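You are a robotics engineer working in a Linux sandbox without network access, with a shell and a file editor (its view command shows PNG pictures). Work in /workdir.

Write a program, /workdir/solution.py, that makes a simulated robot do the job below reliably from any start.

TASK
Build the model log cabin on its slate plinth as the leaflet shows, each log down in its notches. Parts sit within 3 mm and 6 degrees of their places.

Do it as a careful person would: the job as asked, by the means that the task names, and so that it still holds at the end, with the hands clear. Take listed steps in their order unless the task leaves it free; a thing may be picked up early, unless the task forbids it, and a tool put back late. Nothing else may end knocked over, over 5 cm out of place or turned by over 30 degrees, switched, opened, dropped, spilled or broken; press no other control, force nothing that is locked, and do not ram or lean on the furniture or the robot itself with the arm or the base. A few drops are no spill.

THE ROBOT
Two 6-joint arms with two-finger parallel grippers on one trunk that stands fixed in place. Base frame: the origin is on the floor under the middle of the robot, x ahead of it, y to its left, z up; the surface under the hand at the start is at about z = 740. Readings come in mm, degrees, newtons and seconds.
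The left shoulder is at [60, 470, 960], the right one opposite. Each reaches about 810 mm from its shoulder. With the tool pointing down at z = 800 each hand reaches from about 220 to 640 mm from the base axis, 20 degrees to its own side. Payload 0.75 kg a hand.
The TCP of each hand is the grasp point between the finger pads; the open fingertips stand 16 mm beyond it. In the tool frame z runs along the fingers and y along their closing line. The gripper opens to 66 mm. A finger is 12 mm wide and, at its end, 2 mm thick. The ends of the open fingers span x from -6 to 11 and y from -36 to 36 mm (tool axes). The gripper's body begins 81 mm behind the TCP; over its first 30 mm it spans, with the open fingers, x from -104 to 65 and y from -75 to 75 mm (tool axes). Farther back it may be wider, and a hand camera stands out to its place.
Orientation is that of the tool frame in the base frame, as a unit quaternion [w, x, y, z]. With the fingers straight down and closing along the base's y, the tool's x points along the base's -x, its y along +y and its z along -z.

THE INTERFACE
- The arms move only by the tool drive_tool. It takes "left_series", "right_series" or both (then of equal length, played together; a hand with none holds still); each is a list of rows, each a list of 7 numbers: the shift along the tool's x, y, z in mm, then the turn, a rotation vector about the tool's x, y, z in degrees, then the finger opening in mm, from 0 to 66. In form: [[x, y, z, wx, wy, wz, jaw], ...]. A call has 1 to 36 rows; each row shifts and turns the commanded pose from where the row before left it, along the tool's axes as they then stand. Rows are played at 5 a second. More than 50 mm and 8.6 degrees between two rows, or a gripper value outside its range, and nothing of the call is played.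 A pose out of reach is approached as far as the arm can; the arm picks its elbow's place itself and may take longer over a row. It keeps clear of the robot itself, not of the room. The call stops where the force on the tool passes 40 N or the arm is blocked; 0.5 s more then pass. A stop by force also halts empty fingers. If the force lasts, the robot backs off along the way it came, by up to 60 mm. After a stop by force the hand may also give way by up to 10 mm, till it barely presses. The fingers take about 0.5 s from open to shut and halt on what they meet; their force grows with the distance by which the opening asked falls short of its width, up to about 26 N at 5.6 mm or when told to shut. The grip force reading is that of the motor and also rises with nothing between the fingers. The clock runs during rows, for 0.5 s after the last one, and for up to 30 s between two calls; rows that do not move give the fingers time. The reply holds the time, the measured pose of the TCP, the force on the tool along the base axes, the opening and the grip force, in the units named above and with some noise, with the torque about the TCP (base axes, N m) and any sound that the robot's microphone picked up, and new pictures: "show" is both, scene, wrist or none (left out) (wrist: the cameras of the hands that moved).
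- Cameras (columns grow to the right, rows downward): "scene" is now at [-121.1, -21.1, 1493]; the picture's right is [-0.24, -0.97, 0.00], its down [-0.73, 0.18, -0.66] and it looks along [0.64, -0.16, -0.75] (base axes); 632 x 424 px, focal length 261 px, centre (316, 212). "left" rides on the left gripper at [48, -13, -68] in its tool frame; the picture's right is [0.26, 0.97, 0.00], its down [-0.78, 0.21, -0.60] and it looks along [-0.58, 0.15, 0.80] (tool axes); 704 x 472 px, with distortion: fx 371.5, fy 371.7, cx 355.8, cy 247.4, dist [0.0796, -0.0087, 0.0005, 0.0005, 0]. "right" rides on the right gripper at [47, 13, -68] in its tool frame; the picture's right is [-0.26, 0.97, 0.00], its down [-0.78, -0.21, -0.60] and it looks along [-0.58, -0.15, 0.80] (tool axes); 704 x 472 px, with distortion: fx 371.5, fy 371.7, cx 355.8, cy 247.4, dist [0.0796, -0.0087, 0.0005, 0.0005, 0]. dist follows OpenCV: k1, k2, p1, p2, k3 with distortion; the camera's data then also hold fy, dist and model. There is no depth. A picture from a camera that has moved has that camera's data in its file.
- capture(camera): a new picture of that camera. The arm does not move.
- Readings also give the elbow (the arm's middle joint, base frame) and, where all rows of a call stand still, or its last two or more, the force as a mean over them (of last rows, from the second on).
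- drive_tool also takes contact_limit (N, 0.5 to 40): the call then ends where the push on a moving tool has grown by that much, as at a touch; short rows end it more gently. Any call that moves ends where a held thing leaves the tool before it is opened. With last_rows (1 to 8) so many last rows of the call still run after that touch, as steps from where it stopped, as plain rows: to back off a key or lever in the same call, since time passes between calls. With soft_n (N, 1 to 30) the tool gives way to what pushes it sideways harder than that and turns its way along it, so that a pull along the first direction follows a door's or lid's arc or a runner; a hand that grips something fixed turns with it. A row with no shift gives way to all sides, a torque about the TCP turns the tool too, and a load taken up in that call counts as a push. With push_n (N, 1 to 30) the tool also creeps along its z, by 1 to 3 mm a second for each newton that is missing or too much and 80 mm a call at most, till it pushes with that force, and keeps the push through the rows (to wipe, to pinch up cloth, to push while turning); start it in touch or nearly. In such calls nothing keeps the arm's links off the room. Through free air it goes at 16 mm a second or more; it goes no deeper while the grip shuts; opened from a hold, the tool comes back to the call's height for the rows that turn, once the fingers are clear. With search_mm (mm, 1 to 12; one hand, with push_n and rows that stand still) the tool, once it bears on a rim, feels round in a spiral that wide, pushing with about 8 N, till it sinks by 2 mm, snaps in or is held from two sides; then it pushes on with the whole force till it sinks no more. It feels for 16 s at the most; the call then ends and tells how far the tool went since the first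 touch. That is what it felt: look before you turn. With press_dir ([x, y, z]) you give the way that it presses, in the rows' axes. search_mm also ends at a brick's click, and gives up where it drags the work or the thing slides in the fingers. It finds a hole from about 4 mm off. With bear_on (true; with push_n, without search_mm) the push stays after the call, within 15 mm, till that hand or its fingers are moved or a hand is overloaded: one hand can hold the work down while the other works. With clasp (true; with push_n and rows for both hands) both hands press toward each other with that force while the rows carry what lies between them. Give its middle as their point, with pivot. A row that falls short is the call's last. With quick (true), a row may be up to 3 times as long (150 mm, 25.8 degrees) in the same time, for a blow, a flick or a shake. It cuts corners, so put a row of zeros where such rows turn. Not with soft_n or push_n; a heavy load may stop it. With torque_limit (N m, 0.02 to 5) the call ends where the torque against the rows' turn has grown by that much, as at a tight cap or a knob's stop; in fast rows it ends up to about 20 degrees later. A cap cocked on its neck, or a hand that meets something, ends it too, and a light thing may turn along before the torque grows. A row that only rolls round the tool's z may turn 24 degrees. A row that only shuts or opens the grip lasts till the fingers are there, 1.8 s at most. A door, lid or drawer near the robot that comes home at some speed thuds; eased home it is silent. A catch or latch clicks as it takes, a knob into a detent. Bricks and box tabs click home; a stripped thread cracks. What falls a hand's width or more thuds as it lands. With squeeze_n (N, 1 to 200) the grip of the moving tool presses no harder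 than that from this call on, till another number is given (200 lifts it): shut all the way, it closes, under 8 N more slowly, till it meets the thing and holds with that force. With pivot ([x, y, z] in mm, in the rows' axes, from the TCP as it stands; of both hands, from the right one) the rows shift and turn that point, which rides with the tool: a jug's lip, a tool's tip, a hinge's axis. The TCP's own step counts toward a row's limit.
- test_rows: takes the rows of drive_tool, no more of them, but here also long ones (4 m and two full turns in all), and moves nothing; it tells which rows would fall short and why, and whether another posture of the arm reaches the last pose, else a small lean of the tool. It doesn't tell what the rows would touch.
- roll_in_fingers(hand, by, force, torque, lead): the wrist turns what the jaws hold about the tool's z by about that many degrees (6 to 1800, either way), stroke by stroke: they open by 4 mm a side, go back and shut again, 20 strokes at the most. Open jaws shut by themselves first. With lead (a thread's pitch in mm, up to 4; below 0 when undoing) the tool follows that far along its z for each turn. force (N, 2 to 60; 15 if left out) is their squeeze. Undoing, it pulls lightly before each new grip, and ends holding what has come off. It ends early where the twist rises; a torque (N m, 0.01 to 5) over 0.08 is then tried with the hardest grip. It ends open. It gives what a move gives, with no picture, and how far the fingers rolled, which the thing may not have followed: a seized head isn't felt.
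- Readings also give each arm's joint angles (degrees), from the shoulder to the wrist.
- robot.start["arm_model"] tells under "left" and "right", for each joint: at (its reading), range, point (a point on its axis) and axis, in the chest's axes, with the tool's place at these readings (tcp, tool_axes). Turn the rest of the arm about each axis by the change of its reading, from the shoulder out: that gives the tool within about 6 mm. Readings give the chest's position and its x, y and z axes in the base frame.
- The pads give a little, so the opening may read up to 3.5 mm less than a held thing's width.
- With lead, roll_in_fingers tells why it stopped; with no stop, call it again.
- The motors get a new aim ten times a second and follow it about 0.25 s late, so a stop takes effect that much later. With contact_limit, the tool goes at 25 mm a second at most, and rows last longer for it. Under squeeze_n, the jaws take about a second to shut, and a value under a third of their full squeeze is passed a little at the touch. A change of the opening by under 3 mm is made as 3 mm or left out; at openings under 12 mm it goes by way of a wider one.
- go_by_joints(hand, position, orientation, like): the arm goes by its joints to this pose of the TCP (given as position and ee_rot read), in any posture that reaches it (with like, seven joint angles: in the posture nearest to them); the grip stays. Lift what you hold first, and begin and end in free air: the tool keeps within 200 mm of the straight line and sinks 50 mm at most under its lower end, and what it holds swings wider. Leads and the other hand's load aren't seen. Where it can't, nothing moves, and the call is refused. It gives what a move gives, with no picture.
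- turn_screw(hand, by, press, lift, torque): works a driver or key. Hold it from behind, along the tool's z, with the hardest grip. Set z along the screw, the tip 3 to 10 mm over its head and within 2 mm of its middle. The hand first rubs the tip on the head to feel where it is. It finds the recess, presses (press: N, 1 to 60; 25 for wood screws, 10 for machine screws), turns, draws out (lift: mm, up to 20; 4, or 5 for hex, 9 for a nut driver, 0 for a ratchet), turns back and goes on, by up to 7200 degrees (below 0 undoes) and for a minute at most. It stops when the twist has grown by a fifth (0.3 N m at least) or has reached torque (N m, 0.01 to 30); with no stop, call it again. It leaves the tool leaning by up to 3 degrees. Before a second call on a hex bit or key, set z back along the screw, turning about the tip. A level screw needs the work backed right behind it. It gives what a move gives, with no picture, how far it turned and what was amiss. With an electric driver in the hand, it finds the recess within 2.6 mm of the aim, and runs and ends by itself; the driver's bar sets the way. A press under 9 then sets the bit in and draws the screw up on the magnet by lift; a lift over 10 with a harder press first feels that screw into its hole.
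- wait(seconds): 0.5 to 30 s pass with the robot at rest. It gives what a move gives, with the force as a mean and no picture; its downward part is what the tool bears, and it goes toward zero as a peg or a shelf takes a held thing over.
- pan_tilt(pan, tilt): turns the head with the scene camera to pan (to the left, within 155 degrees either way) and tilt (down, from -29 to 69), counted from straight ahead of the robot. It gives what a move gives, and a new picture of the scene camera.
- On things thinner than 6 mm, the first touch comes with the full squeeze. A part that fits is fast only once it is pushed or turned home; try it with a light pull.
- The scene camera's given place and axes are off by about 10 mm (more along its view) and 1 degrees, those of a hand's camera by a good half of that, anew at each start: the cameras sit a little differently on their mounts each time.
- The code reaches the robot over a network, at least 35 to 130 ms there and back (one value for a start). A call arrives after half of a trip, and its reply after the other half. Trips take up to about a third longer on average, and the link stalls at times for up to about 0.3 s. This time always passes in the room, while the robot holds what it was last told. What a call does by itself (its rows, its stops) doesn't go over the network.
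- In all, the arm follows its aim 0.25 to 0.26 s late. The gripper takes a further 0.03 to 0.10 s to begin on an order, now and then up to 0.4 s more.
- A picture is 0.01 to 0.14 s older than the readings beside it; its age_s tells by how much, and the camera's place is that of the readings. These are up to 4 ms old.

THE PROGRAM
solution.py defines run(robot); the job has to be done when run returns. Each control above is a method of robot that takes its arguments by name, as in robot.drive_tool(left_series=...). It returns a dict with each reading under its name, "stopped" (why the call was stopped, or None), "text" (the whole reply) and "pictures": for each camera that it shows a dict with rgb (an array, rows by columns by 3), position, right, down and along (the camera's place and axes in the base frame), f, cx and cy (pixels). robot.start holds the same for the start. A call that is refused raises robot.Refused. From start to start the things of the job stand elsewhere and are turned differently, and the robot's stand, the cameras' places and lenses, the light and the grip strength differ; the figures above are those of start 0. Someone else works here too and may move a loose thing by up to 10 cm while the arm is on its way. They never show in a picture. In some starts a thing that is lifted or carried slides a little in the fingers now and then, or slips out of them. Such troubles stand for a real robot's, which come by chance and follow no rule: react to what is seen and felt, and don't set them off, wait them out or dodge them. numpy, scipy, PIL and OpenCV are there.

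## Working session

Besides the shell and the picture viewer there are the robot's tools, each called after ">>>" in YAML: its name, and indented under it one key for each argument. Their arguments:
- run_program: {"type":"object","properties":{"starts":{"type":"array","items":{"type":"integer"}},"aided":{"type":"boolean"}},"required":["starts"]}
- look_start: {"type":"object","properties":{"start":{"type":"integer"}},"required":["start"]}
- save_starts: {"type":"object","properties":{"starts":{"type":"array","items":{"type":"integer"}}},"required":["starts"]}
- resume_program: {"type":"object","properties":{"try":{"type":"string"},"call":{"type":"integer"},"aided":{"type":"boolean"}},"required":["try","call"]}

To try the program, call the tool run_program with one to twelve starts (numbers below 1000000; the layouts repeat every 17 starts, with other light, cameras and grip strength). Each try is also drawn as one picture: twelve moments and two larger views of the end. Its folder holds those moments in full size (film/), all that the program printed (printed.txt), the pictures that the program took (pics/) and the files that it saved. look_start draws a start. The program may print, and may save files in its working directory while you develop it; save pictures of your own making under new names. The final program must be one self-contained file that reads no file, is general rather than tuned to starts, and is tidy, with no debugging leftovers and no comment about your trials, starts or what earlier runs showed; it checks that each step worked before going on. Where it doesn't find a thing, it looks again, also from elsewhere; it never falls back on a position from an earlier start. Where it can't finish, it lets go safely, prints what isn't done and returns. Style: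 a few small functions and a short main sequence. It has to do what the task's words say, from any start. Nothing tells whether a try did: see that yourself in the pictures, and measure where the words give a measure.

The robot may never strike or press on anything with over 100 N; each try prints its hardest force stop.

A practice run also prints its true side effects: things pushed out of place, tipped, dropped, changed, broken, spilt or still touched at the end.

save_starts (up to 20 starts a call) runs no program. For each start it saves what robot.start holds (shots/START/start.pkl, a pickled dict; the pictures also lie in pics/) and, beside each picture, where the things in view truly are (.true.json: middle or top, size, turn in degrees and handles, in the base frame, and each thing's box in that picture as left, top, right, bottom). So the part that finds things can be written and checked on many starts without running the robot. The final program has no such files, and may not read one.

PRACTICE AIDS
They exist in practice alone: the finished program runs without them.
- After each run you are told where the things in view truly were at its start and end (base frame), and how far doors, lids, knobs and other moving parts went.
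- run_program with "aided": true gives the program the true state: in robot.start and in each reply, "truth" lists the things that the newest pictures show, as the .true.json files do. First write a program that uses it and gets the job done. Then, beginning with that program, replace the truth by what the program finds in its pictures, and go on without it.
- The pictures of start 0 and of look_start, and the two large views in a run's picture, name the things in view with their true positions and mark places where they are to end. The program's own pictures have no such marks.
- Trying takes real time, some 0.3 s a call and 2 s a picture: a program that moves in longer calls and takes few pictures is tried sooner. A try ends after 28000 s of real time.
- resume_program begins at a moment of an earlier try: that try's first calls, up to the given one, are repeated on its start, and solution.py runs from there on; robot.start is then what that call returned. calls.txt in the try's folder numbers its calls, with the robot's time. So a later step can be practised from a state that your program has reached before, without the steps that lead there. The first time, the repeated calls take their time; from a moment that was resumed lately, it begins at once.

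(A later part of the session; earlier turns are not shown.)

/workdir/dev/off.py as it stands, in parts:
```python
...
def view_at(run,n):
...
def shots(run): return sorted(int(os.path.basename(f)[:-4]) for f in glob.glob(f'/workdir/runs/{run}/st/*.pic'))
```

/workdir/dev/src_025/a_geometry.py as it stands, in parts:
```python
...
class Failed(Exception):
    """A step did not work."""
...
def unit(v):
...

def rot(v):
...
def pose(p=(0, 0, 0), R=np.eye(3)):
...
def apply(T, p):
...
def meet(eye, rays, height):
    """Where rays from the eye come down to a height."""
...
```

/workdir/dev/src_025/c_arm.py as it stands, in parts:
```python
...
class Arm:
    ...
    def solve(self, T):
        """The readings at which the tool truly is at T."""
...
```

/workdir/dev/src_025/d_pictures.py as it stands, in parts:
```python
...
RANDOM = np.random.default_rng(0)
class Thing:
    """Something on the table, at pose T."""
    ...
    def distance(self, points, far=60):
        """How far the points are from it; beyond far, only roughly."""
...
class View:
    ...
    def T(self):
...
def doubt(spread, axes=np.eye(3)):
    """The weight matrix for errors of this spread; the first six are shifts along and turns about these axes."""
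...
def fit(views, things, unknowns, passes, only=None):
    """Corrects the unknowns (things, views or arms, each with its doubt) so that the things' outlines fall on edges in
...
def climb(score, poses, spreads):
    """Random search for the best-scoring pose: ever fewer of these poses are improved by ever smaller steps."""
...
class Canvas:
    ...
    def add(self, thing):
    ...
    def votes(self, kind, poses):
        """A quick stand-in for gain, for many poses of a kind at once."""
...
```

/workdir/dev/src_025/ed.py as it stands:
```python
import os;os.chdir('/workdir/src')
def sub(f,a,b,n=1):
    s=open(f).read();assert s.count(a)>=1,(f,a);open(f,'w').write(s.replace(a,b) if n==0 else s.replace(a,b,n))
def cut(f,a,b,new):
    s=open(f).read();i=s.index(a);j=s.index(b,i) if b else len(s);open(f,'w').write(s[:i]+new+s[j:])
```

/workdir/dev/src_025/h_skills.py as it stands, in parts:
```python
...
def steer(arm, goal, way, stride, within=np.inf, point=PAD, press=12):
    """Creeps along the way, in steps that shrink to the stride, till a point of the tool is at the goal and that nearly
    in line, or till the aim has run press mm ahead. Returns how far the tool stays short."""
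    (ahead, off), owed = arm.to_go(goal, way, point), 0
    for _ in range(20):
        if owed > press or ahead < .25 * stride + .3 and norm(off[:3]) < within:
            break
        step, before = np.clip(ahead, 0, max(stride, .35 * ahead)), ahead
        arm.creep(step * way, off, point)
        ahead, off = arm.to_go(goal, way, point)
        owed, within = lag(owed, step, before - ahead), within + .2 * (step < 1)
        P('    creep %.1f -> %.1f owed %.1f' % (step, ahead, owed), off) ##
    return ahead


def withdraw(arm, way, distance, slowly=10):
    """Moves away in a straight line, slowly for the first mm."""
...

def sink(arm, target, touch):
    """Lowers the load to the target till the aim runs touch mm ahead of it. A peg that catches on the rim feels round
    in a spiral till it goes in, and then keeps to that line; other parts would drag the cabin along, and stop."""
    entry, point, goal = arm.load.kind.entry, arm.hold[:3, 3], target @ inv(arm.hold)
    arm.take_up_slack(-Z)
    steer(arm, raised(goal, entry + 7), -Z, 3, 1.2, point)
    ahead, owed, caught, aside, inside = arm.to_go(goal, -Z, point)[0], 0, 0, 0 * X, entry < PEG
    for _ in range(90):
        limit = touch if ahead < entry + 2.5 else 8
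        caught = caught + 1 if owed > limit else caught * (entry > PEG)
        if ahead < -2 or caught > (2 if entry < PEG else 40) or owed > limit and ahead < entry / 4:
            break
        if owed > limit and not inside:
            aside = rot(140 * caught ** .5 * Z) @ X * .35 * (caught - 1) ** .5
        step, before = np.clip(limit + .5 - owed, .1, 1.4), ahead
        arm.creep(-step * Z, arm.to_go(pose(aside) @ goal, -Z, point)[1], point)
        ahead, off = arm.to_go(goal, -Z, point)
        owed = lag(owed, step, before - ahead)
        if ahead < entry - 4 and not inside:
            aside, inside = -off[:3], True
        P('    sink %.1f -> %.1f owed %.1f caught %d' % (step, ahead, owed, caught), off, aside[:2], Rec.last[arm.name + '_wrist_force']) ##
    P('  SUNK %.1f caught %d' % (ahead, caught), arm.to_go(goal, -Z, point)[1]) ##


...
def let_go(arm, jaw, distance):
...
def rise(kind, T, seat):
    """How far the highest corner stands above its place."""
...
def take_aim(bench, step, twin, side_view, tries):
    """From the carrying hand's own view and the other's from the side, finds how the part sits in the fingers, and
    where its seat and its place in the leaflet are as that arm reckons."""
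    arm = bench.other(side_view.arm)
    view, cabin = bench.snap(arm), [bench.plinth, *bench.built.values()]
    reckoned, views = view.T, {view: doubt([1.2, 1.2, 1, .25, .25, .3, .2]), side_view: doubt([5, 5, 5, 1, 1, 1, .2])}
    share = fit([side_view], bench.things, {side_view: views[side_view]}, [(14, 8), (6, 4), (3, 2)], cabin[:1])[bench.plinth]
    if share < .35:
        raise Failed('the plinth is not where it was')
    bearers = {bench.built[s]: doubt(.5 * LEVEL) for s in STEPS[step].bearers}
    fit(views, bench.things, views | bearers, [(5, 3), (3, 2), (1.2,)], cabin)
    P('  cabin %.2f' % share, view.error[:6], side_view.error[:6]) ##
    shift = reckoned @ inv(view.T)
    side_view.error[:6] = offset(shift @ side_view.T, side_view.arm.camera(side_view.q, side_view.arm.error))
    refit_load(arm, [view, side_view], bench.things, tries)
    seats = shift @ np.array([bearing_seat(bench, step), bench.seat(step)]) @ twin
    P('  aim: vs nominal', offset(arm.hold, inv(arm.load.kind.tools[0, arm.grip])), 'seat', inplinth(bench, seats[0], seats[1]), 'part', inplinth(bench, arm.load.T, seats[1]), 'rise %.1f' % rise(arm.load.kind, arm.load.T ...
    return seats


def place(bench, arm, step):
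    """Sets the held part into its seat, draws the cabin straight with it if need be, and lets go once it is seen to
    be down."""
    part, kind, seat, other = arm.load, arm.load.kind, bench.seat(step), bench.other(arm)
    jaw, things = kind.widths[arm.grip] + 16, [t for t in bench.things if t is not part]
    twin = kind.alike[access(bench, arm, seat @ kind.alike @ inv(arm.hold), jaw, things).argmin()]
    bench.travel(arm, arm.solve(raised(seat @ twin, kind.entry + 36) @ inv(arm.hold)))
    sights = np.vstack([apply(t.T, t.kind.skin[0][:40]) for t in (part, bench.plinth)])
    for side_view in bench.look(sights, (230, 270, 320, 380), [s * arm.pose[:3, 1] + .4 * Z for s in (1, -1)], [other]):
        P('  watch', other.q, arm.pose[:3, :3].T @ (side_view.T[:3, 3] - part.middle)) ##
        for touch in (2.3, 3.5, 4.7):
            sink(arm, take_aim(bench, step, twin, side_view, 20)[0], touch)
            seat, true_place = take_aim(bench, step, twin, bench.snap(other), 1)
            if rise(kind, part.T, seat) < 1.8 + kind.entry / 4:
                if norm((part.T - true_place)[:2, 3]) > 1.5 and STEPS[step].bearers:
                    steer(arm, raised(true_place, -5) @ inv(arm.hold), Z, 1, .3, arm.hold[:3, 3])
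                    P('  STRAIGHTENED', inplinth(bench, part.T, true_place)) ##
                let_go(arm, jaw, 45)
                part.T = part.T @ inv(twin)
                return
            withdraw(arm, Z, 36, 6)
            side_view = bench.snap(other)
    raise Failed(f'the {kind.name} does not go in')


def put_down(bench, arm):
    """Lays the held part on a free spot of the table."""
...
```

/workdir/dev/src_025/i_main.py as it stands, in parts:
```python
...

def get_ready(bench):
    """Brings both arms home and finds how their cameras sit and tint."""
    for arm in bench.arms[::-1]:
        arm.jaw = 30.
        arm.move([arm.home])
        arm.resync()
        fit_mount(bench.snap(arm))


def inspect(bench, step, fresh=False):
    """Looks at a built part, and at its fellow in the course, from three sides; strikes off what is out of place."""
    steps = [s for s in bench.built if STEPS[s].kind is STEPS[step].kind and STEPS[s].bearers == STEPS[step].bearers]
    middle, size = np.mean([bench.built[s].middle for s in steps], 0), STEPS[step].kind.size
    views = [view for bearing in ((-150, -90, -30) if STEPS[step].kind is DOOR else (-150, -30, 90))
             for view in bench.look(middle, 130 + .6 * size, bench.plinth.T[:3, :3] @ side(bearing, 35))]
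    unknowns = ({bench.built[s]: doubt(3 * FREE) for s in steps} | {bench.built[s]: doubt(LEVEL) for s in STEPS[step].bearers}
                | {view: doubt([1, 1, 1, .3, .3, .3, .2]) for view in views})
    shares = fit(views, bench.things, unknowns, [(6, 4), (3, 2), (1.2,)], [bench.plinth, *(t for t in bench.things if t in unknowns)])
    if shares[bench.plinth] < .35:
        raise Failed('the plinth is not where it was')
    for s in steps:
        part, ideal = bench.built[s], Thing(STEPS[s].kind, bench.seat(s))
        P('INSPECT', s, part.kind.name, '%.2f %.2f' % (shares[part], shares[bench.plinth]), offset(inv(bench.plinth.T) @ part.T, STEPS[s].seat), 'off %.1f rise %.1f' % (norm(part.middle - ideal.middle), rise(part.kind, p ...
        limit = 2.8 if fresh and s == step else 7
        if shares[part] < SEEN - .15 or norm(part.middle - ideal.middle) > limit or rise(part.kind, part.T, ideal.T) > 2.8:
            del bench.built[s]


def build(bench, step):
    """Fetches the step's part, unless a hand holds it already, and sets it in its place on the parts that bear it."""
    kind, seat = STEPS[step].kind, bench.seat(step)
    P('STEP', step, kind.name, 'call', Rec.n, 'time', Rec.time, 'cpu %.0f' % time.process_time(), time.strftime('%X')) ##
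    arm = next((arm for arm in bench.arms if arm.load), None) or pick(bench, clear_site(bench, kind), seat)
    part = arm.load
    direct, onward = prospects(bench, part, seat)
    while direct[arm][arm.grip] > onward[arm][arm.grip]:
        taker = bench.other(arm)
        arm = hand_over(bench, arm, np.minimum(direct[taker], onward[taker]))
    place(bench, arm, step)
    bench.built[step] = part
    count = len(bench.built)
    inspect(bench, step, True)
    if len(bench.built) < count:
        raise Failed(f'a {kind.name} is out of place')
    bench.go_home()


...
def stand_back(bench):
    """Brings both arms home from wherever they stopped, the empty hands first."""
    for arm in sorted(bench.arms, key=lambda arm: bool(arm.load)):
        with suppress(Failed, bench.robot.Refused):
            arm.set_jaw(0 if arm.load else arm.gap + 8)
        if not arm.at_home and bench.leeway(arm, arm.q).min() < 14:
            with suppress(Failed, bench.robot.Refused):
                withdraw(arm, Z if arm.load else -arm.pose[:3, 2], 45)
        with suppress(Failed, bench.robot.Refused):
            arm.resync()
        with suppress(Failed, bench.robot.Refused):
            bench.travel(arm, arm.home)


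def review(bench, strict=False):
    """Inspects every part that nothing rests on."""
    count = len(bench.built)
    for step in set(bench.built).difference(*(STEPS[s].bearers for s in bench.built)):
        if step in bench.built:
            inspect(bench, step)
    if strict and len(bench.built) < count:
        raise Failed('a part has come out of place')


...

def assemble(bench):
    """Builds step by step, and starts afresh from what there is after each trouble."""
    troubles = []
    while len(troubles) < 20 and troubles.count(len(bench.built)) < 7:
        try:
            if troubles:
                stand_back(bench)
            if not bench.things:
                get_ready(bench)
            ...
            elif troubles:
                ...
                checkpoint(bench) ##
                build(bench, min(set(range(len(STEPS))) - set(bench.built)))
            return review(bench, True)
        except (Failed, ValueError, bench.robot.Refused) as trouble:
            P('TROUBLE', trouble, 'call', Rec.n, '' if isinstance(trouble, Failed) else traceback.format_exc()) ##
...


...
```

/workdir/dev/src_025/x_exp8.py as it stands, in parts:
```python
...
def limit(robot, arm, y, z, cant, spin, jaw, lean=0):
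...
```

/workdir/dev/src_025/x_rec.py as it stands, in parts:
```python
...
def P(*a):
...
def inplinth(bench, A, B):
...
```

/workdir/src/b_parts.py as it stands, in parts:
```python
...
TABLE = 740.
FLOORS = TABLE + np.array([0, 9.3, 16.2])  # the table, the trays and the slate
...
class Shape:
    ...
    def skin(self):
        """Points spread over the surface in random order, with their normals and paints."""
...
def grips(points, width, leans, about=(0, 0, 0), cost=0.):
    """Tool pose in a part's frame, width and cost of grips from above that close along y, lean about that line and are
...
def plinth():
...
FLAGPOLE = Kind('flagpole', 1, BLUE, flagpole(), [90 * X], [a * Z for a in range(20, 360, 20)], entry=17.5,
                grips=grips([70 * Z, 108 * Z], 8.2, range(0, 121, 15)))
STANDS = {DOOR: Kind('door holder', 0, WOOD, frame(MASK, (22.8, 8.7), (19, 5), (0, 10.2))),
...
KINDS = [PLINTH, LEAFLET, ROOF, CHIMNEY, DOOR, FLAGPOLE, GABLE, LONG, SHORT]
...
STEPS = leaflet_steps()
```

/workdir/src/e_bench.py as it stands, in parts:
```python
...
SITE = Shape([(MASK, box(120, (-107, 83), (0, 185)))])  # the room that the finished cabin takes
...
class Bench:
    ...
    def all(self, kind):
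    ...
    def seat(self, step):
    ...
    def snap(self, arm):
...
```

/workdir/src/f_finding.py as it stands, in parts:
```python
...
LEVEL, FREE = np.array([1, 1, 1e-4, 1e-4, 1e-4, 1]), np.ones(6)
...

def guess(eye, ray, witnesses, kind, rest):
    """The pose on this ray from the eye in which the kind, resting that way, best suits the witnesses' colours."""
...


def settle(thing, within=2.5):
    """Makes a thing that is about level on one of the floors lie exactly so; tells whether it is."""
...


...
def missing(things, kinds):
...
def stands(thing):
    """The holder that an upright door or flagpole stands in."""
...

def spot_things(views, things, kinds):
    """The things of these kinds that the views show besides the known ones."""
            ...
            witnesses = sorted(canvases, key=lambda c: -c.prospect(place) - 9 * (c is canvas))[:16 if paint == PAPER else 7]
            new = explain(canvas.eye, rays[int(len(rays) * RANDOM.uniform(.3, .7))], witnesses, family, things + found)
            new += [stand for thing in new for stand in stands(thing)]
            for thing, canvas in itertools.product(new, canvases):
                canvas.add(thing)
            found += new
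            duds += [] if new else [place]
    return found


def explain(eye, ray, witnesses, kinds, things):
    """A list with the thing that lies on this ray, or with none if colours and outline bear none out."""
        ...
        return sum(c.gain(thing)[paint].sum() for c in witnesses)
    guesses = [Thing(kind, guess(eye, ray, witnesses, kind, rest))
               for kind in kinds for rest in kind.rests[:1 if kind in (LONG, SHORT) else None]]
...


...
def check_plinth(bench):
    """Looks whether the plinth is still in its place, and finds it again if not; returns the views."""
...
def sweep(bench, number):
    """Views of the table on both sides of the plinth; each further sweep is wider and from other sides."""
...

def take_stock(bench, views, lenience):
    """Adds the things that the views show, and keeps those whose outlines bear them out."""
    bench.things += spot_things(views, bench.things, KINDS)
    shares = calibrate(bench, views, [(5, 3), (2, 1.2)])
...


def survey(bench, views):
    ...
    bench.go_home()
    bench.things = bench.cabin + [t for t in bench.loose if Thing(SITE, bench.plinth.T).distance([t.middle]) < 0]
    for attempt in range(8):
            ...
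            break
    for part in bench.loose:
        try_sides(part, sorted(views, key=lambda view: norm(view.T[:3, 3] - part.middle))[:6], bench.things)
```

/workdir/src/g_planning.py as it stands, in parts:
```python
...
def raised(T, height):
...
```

```bash
cd /workdir/src; cat > /tmp/e2.py <<'E'
import sys;sys.path.insert(0,'/workdir/src')
from ed import *
sub('f_finding.py','''bear them out."""''','''bear them out; tells whether the kit adds up."""''')
sub('f_finding.py',"""for stand in stands(thing)]


def survey""","""for stand in stands(thing)]
    return not missing(bench.things, KINDS)


def survey""")
cut('f_finding.py',"    bench.things = bench.cabin + [t for t in bench.loose if","    for part in bench.loose:\n        try_sides","""    views, number = views + sweep(bench, 0), 0
    bench.things = bench.cabin + [t for t in bench.loose if Thing(SITE, bench.plinth.T).distance([t.middle]) < 0]
    while not any(take_stock(bench, views, .04 * number) for _ in range(2)) and number < 3:
        number += 1
        views += sweep(bench, number)
""")
# skills
sub('h_skills.py',"within + .2 * (step < 1)","within * (1.12 if step < 1 else 1)")
cut('h_skills.py',"def sink","    entry, point, goal",'''def sink(arm, target, touch, hover):
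    """Lowers the load till it is less than hover mm above the target, or the aim runs touch mm ahead of it. A peg that
    catches on the rim feels round in a spiral till it goes in, and then keeps to that line; other parts would drag the
    cabin along, and stop."""
''')
sub('h_skills.py',"if ahead < -2 or caught","if ahead < hover or caught")
cut('h_skills.py',"    view, cabin = bench.snap(arm)","    P('  cabin","""    view = bench.snap(arm)
    reckoned, views = view.T, {view: doubt([1.2, 1.2, 1, .25, .25, .3, .2]), side_view: doubt([5, 5, 5, 1, 1, 1, .2])}
    share = fit([side_view], bench.things, {side_view: views[side_view]}, [(14, 8), (6, 4), (3, 2)], [bench.plinth])[bench.plinth]
    if share < .35:
        raise Failed('the plinth is not where it was')
    parts = {part: doubt(.5 * LEVEL) for part in bench.built.values()}
    fit(views, bench.things, views | parts, [(5, 3), (3, 2), (1.2,)], bench.cabin)
""")
cut('h_skills.py',"def place","    part, kind, seat, other",'''def place(bench, arm, step):
    """Lowers the held part into its seat, and lets go once it is seen to be in. A part that rests on others is first
    brought to its very place, just short of bearing on them, which also draws the cabin straight."""
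''')
sub('h_skills.py',"side_view, 20)[0], touch)","side_view, 20)[0], touch, 1.8 if STEPS[step].bearers else -2)")
cut('h_skills.py',"            if rise(kind, part.T, seat) < 1.8","                let_go(arm, jaw, 45)","""            if rise(kind, part.T, seat) < 3 + kind.entry / 7:
                if STEPS[step].bearers:
                    steer(arm, raised(true_place, .8) @ inv(arm.hold), -Z, 1, .4, arm.hold[:3, 3], 2)
                    P('  STRAIGHTENED', inplinth(bench, part.T, true_place)) ##
""")
sub('h_skills.py',"let_go(arm, jaw, 45)\n                part.T","let_go(arm, jaw, 45 + kind.entry)\n                part.T")
sub('b_parts.py',"grips=grips([70 * Z, 108 * Z], 8.2, range(0, 121, 15)))","grips=grips([108 * Z], 8.2, range(0, 121, 15)) + grips([70 * Z], 8.2, range(30, 121, 15)))")
# main
cut('i_main.py',"def inspect","    steps = [s",'''def inspect(bench, step, limit):
    """Looks at a built part, and at its fellow in the course, from three sides; strikes off what is out of place by
    more than the limit. Tells whether all is well."""
''')
cut('i_main.py',"    unknowns = ({bench.built","    if shares[bench.plinth]","""    unknowns = ({part: doubt([.7, .7, .2, .15, .15, .5]) for part in bench.built.values()}
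                | {bench.built[s]: doubt(3 * FREE) for s in steps} | {bench.plinth: doubt([.3, .3, .3, .12, .12, .1])}
                | {view: doubt([1, 1, 1, .3, .3, .3, .2]) for view in views})
    shares = fit(views, bench.things, unknowns, [(6, 4), (3, 2), (1.2,)], bench.cabin)
""")
sub('i_main.py',"        limit = 2.8 if fresh and s == step else 7\n","")
sub('i_main.py',"            del bench.built[s]\n","""            del bench.built[s]
    P('  ALL', ' '.join('%.1f' % norm(t.middle - Thing(t.kind, bench.seat(s)).middle) for s, t in sorted(bench.built.items())), 'tilt', np.degrees(bench.plinth.T[:2, 2]), 'z %.1f' % bench.plinth.T[2, 3]) ##
    return all(s in bench.built for s in steps)
""")
sub('i_main.py',"def build(bench, step):","def build(bench, step, limit):")
sub('i_main.py',"""    count = len(bench.built)
    inspect(bench, step, True)
    if len(bench.built) < count:
""","""    if not inspect(bench, step, limit):
""")
cut('i_main.py',"        if not arm.at_home and bench.leeway","        with suppress(Failed, bench.robot.Refused):\n            arm.resync","""        if not arm.at_home and bench.leeway(arm, arm.q).min() < 14:
            ways = np.array([Z, Z if arm.load else -arm.pose[:3, 2]])
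            leeway = bench.leeway(arm, arm.solve(pose(ways[:, None] * np.arange(5, 50, 10)[:, None]) @ arm.pose))
            with suppress(Failed, bench.robot.Refused):
                withdraw(arm, ways[np.minimum(leeway, 14).sum((1, 2)).argmax()], 45)
""")
cut('i_main.py',"def review","def assemble",'''def review(bench):
    """Inspects every part that nothing rests on, and what lay under those that are struck off; tells whether all is well."""
    count, done = len(bench.built), set()
    while steps := set(bench.built).difference(done, *(STEPS[s].bearers for s in bench.built)):
        inspect(bench, max(steps), TOLERANCE)
        done.add(max(steps))
    return len(bench.built) == count


def recover(bench, patient):
    """Gets back to a known state. A part that is still held stays in the hand, if patient."""
    loaded = [arm for arm in bench.arms if arm.load]
    if not (loaded and patient):
        for arm in loaded:
            put_down(bench, arm)
        views = check_plinth(bench)
        review(bench)
        survey(bench, views)


''')
sub('i_main.py',"""set(bench.built)))
            return review(bench, True)
""","""set(bench.built)), TOLERANCE - .5 * (len(bench.built) not in troubles))
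            if review(bench):
                return
            raise Failed('a part has come out of place')
""")
sub('i_main.py',"def get_ready","TOLERANCE = 2.9\n\n\ndef get_ready")
E
python /tmp/e2.py; python build.py; cd ../runs/025_start19; grep -nE "TROUBLE|^plinth|INSPECT 1[67]|^survey" out.txt | tail -32 | cut -c1-200; ls st/*.pic | sed 's/.*\///;s/.pic//' | sort -n | awk '$1>1315 && $1<1600' | tr '\n' ' '
```

```text
1609 lines
1555:survey plinth 0.62 | short log 0.00 | short log 0.00 | long log 0.00 | long log 0.00 | short log 0.00 | short log 0.00 | long log 0.00 | long log 0.00 | short log 0.00 | short log 0.00 | long log
1557:TROUBLE no roof is to be seen call 1713 
1558:plinth 0.66 [-0.07  0.26  0.    0.    0.    0.04]
1586:survey plinth 0.62 | short log 0.00 | short log 0.00 | long log 0.00 | long log 0.00 | short log 0.00 | short log 0.00 | long log 0.00 | long log 0.00 | short log 0.00 | short log 0.00 | long log
1611:survey plinth 0.62 | short log 0.00 | short log 0.00 | long log 0.00 | long log 0.00 | short log 0.00 | short log 0.00 | long log 0.00 | long log 0.00 | short log 0.00 | short log 0.00 | long log
1640:survey plinth 0.63 | short log 0.00 | short log 0.00 | long log 0.00 | long log 0.00 | short log 0.00 | short log 0.00 | long log 0.00 | long log 0.00 | short log 0.00 | short log 0.00 | long log
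1669:survey plinth 0.62 | short log 0.00 | short log 0.00 | long log 0.00 | long log 0.00 | short log 0.00 | short log 0.00 | long log 0.00 | long log 0.00 | short log 0.00 | short log 0.00 | long log
1698:survey plinth 0.61 | short log 0.00 | short log 0.00 | long log 0.00 | long log 0.00 | short log 0.00 | short log 0.00 | long log 0.00 | long log 0.00 | short log 0.00 | short log 0.00 | long log
1727:survey plinth 0.61 | short log 0.00 | short log 0.00 | long log 0.00 | long log 0.00 | short log 0.00 | short log 0.00 | long log 0.00 | long log 0.00 | short log 0.00 | short log 0.00 | long log
1745:survey plinth 0.63 | short log 0.00 | short log 0.00 | long log 0.00 | long log 0.00 | short log 0.00 | short log 0.00 | long log 0.00 | long log 0.00 | short log 0.00 | short log 0.00 | long log
1760:survey plinth 0.63 | short log 0.00 | short log 0.00 | long log 0.00 | long log 0.00 | short log 0.00 | short log 0.00 | long log 0.00 | long log 0.00 | short log 0.00 | short log 0.00 | long log
1762:TROUBLE no roof is to be seen call 1905 
1763:plinth 0.66 [-0.02 -0.06  0.    0.    0.   -0.  ]
1795:survey plinth 0.62 | short log 0.00 | short log 0.00 | long log 0.00 | long log 0.00 | short log 0.00 | short log 0.00 | long log 0.00 | long log 0.00 | short log 0.00 | short log 0.00 | long log
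1822:survey plinth 0.62 | short log 0.00 | short log 0.00 | long log 0.00 | long log 0.00 | short log 0.00 | short log 0.00 | long log 0.00 | long log 0.00 | short log 0.00 | short log 0.00 | long log
1851:survey plinth 0.61 | short log 0.00 | short log 0.00 | long log 0.00 | long log 0.00 | short log 0.00 | short log 0.00 | long log 0.00 | long log 0.00 | short log 0.00 | short log 0.00 | long log
1880:survey plinth 0.62 | short log 0.00 | short log 0.00 | long log 0.00 | long log 0.00 | short log 0.00 | short log 0.00 | long log 0.00 | long log 0.00 | short log 0.00 | short log 0.00 | long log
1902:survey plinth 0.60 | short log 0.00 | short log 0.00 | long log 0.00 | long log 0.00 | short log 0.00 | short log 0.00 | long log 0.00 | long log 0.00 | short log 0.00 | short log 0.00 | long log
1917:survey plinth 0.61 | short log 0.00 | short log 0.00 | long log 0.00 | long log 0.00 | short log 0.00 | short log 0.00 | long log 0.00 | long log 0.00 | short log 0.00 | short log 0.00 | long log
1932:survey plinth 0.63 | short log 0.00 | short log 0.00 | long log 0.00 | long log 0.00 | short log 0.00 | short log 0.00 | long log 0.00 | long log 0.00 | short log 0.00 | short log 0.00 | long log
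1947:survey plinth 0.63 | short log 0.00 | short log 0.00 | long log 0.00 | long log 0.00 | short log 0.00 | short log 0.00 | long log 0.00 | long log 0.00 | short log 0.00 | short log 0.00 | long log
1949:TROUBLE no roof is to be seen call 2096 
1950:plinth 0.67 [0.33 0.25 0.   0.   0.   0.02]
1982:survey plinth 0.63 | short log 0.00 | short log 0.00 | long log 0.00 | long log 0.00 | short log 0.00 | short log 0.00 | long log 0.00 | long log 0.00 | short log 0.00 | short log 0.00 | long log
2011:survey plinth 0.63 | short log 0.00 | short log 0.00 | long log 0.00 | long log 0.00 | short log 0.00 | short log 0.00 | long log 0.00 | long log 0.00 | short log 0.00 | short log 0.00 | long log
2040:survey plinth 0.61 | short log 0.00 | short log 0.00 | long log 0.00 | long log 0.00 | short log 0.00 | short log 0.00 | long log 0.00 | long log 0.00 | short log 0.00 | short log 0.00 | long log
2072:survey plinth 0.59 | short log 0.00 | short log 0.00 | long log 0.00 | long log 0.00 | short log 0.00 | short log 0.00 | long log 0.00 | long log 0.00 | short log 0.00 | short log 0.00 | long log
2101:survey plinth 0.53 | short log 0.00 | short log 0.00 | long log 0.00 | long log 0.00 | short log 0.00 | short log 0.00 | long log 0.00 | long log 0.00 | short log 0.00 | short log 0.00 | long log
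2130:survey plinth 0.53 | short log 0.00 | short log 0.00 | long log 0.00 | long log 0.00 | short log 0.00 | short log 0.00 | long log 0.00 | long log 0.00 | short log 0.00 | short log 0.00 | long log
2155:survey plinth 0.52 | short log 0.00 | short log 0.00 | long log 0.00 | long log 0.00 | short log 0.00 | short log 0.00 | long log 0.00 | long log 0.00 | short log 0.00 | short log 0.00 | long log
2170:survey plinth 0.53 | short log 0.00 | short log 0.00 | long log 0.00 | long log 0.00 | short log 0.00 | short log 0.00 | long log 0.00 | long log 0.00 | short log 0.00 | short log 0.00 | long log
2172:TROUBLE no roof is to be seen call 2289 
1322 1325 1327 1335 1337 1339 1341 1344 1347 1349 1351 1353 1355 1358 1360 1362 1364 1366 1368 1371 1373 1376 1379 1381 1383 1385 1387 1389 1391 1393 1395 1397 1399 1401 1403 1406 1409 1411 1413 1415 1418 1420 1422 1424 1426 1428 1430 1432 1434 1436 1438 1440 1443 1445 1447 1450 1452 1455 1457 1460 1462 1464 1466 1468 1470 1472 1474 1476 1478 1480 1482 1484 1486 1489 1491 1494 1496 1498 1500 1502 1505 1507 1509 1511 1513 1515 1517 1519 1521 1529 1531 1533 1535 1538 1541 1543 1545 1547 1549 1552 1554 1556 1558 1560 1562 1565 1567 1570 1573 1575 1577 1579 1581 1583 1585 1587 1589 1591 1593 1595 1597 
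```

```bash
cd /workdir/src; cat > /tmp/e3.py <<'E'
import sys;sys.path.insert(0,'/workdir/src')
from ed import *
sub('i_main.py',"""                build(bench, min(set(range(len(STEPS))) - set(bench.built)), TOLERANCE - .5 * (len(bench.built) not in troubles))
""","""                first_go = max(troubles, default=-2) < len(bench.built) - 1
                build(bench, min(set(range(len(STEPS))) - set(bench.built)), TOLERANCE - .5 * first_go)
""")
cut('f_finding.py',"def guess","def settle",'''def guess(eye, ray, witnesses, kind, rest, propped):
    """The pose on this ray from the eye in which the kind best suits the witnesses' colours, resting that way on a floor
    or else propped up on something."""
    def score(poses):
        astray = (unit(apply(poses, points[:60]) - eye) @ unit(ray)).max(1) < .9993
        return sum(canvas.votes(kind, poses) for canvas in witnesses) - 1e3 * astray
    n, points = 6000 if propped else 1200, kind.skin[0][kind.skin[2] == kind.paint]
    R = rot(RANDOM.uniform(0, 360, (n, 1)) * Z) @ rot(RANDOM.laplace(0, 12 * propped, (n, 3))) @ rest
    floor = RANDOM.choice(FLOORS, n) + RANDOM.uniform(0, 125 * propped, n) - (R[:, 2] @ kind.corners.T).min(1)
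    spot = np.einsum('nij,nj->ni', R, RANDOM.choice(points, n))
    spreads = [(FREE if propped else LEVEL) * [kind.size / 20, kind.size / 30, 4, 5, 5, 6] * s for s in (2, 1.5, 1, .6, .4, .25)]
    return climb(score, pose(meet(eye, ray, (floor if kind.grips else TABLE) + spot[:, 2]) - spot, R),
                 spreads + [FREE * s for s in (2, 2, 1) if kind.grips])


''')
sub('f_finding.py',"def spot_things(views, things, kinds):","def spot_things(views, things, kinds, propped=False):")
sub('f_finding.py',"family, things + found)\n","family, things + found, propped)\n")
sub('f_finding.py',"def explain(eye, ray, witnesses, kinds, things):","def explain(eye, ray, witnesses, kinds, things, propped):")
sub('f_finding.py',"witnesses, kind, rest))","witnesses, kind, rest, propped and bool(kind.grips)))")
sub('f_finding.py',"def take_stock(bench, views, lenience):","def take_stock(bench, views, propped, lenience):")
sub('f_finding.py',"spot_things(views, bench.things, KINDS)","spot_things(views, bench.things, KINDS, propped)")
sub('f_finding.py',"take_stock(bench, views, .04 * number) for _ in range(2))","take_stock(bench, views, propped, .04 * number) for propped in (False, False, True))")
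E
python /tmp/e3.py; python build.py; cd ../dev; cat > t45.py <<'E'
"""re-survey offline: run first last keep|drop [steps to unbuild]"""
import sys;sys.path.insert(0,'/workdir/dev')
from off import *
run,a,z,mode=sys.argv[1],int(sys.argv[2]),int(sys.argv[3]),sys.argv[4]
N=[n for n in shots(run) if a<=n<=z];N=N[:4]+N[-16:];print(N)
b=view_at(run,N[0])[0];V=[]
for n in N:
    v=view_at(run,n)[1];v.arm=b.arms[v.arm.name=='left'];V.append(v)
for s in sys.argv[5:]: del b.built[int(s)]
old=[Thing(t.kind,t.T) for t in b.loose]
b.things=b.cabin+[t for t in b.loose if mode=='keep' and Thing(SITE,b.plinth.T).distance([t.middle])<0]
S.P=lambda *a: a[0].startswith('survey') and print(*a)
for p in (False,False,True,True):
    t=time.time();ok=take_stock(b,V,p,0);print(p,ok,'%.0f s'%(time.time()-t))
    if ok: break
print([(t.kind.name,round(min([norm(t.middle-u.middle) for u in b.all(t.kind)]or[999]),1)) for t in old])
E
export OMP_NUM_THREADS=1 OPENBLAS_NUM_THREADS=1; python t45.py 025_start19 1335 1391 keep & python t45.py 025_start19 1335 1391 drop; wait; for r in 025_start20:1400 025_start28:875 025_start24:689 025_start22:911; do ls ../runs/${r%:*}/st/*.pic | sed 's/.*\///;s/.pic//' | sort -n | awk -v a=${r#*:} '$1>a && $1<a+75' | tr '\n' ' '; echo; done
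```

```text
1612 lines
[1335, 1337, 1339, 1341, 1358, 1360, 1362, 1364, 1366, 1368, 1371, 1373, 1376, 1379, 1381, 1383, 1385, 1387, 1389, 1391]
survey chimney 0.80 | leaflet 0.06 | flagpole 0.74
False False 3 s
survey chimney 0.81 | flagpole 0.73 | leaflet 0.80
False True 2 s
[('chimney', np.float64(0.5)), ('flagpole', np.float64(3.1))]
[1335, 1337, 1339, 1341, 1358, 1360, 1362, 1364, 1366, 1368, 1371, 1373, 1376, 1379, 1381, 1383, 1385, 1387, 1389, 1391]
survey leaflet 0.06 | flagpole 0.74
False False 15 s
survey flagpole 0.73 | leaflet 0.80
False False 13 s
survey flagpole 0.73 | leaflet 0.80 | chimney 0.80
True True 3 s
[('chimney', np.float64(0.5)), ('flagpole', np.float64(3.1))]
1408 1410 1412 1415 1417 1419 1421 1424 1426 1428 1431 1433 1435 1437 1439 1441 1444 1446 1449 1452 1454 1456 1458 1460 1462 1464 1466 1468 1470 1472 1474 
893 895 897 899 901 903 905 908 910 912 914 916 918 921 923 926 928 931 933 935 937 939 941 945 
706 708 710 712 715 717 720 723 725 727 729 731 733 736 738 741 743 746 748 750 752 754 756 760 
919 921 923 925 927 929 931 933 935 937 940 942 944 946 948 950 953 955 958 961 963 965 967 969 971 973 977 
```

```bash
cd /workdir/dev; export OMP_NUM_THREADS=1 OPENBLAS_NUM_THREADS=1; sed -i 's/;print(N)//; s/round(min(\(.*\)or\[999\]),1))/"%.1f"%min(\1or[999]))/' t45.py; (python t45.py 025_start20 1408 1464 keep;python t45.py 025_start20 1408 1464 drop; python t45.py 025_start22 919 973 drop 11 ) > /tmp/a.txt 2>&1 & (python t45.py 025_start28 893 941 drop 10; python t45.py 025_start24 706 756 drop 6) >/tmp/b.txt 2>&1; wait; cat /tmp/a.txt /tmp/b.txt | cut -c1-330
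```

```text
survey flagpole 0.71 | leaflet 0.80
False True 3 s
[('flagpole', '0.5')]
survey leaflet 0.81
False False 11 s
survey leaflet 0.81
False False 9 s
survey leaflet 0.81
True False 25 s
survey leaflet 0.81
True False 26 s
[('flagpole', '999.0')]
survey leaflet 0.84 | roof 0.77 | chimney 0.77 | door 0.70 | flagpole 0.71 | long log 0.79 | gable 0.78 | gable 0.79 | gable 0.60
False False 21 s
survey leaflet 0.84 | roof 0.77 | chimney 0.77 | door 0.70 | flagpole 0.71 | long log 0.79 | gable 0.79 | gable 0.79 | gable 0.59
False False 14 s
survey leaflet 0.83 | roof 0.77 | chimney 0.78 | door 0.70 | flagpole 0.71 | long log 0.79 | gable 0.79 | gable 0.79 | short log 0.74
True False 16 s
survey leaflet 0.83 | roof 0.77 | chimney 0.78 | door 0.70 | flagpole 0.71 | long log 0.79 | gable 0.79 | gable 0.79 | long log 0.78
True True 12 s
[('roof', '0.1'), ('chimney', '0.3'), ('door', '0.5'), ('flagpole', '0.9'), ('gable', '0.1'), ('long log', '1.1'), ('long log', '1.8'), ('gable', '0.1')]
survey leaflet 0.77 | roof 0.75 | chimney 0.76 | door 0.71 | flagpole 0.71 | gable 0.66 | long log 0.80 | gable 0.77 | long log 0.76 | short log 0.70
False False 24 s
survey leaflet 0.78 | roof 0.75 | chimney 0.76 | door 0.71 | flagpole 0.71 | gable 0.66 | long log 0.80 | gable 0.77 | long log 0.76 | short log 0.42
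False False 13 s
survey leaflet 0.78 | roof 0.75 | chimney 0.76 | door 0.71 | flagpole 0.71 | gable 0.66 | long log 0.80 | gable 0.77 | long log 0.76 | long log 0.75
True True 6 s
[('roof', '0.3'), ('chimney', '0.3'), ('door', '0.0'), ('flagpole', '0.3'), ('gable', '0.4'), ('gable', '0.4'), ('long log', '0.4'), ('long log', '86.1'), ('long log', '0.6')]
survey leaflet 0.78 | roof 0.77 | chimney 0.80 | door 0.73 | flagpole 0.73 | gable 0.68 | gable 0.73 | long log 0.77 | long log 0.75 | long log 0.79 | short log 0.78 | long log 0.78 | short log 0.79 | short log 0.77
False False 24 s
survey leaflet 0.78 | roof 0.77 | chimney 0.80 | door 0.73 | flagpole 0.73 | gable 0.68 | gable 0.73 | long log 0.77 | long log 0.75 | long log 0.79 | long log 0.78 | short log 0.78 | short log 0.79 | long log 0.78
False True 10 s
[('roof', '0.2'), ('chimney', '0.4'), ('door', '0.4'), ('flagpole', '0.3'), ('gable', '0.2'), ('gable', '0.2'), ('long log', '0.3'), ('long log', '0.6'), ('long log', '0.6'), ('long log', '32.3'), ('long log', '0.3'), ('short log', '0.5'), ('short log', '0.2')]
```

```bash
cd /workdir/dev; wc -l mem.log; awk 'NR%12==0' mem.log | tail -40 | cut -c1-150; free -m
```

```text
101 mem.log
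20:37:09 3670 49 2.68
21:00:35 2750 37 2.52
21:12:36 2454 33 1.77
21:24:36 2189 27 0.77
21:36:36 1248 9 1.02
21:48:36 614 5 0.78
22:00:37 693 5 0.45
22:12:37 379 1 0.07
               total        used        free      shared  buff/cache   available
Mem:            3984         385        3435          13         408        3599
Swap:              0           0           0
```

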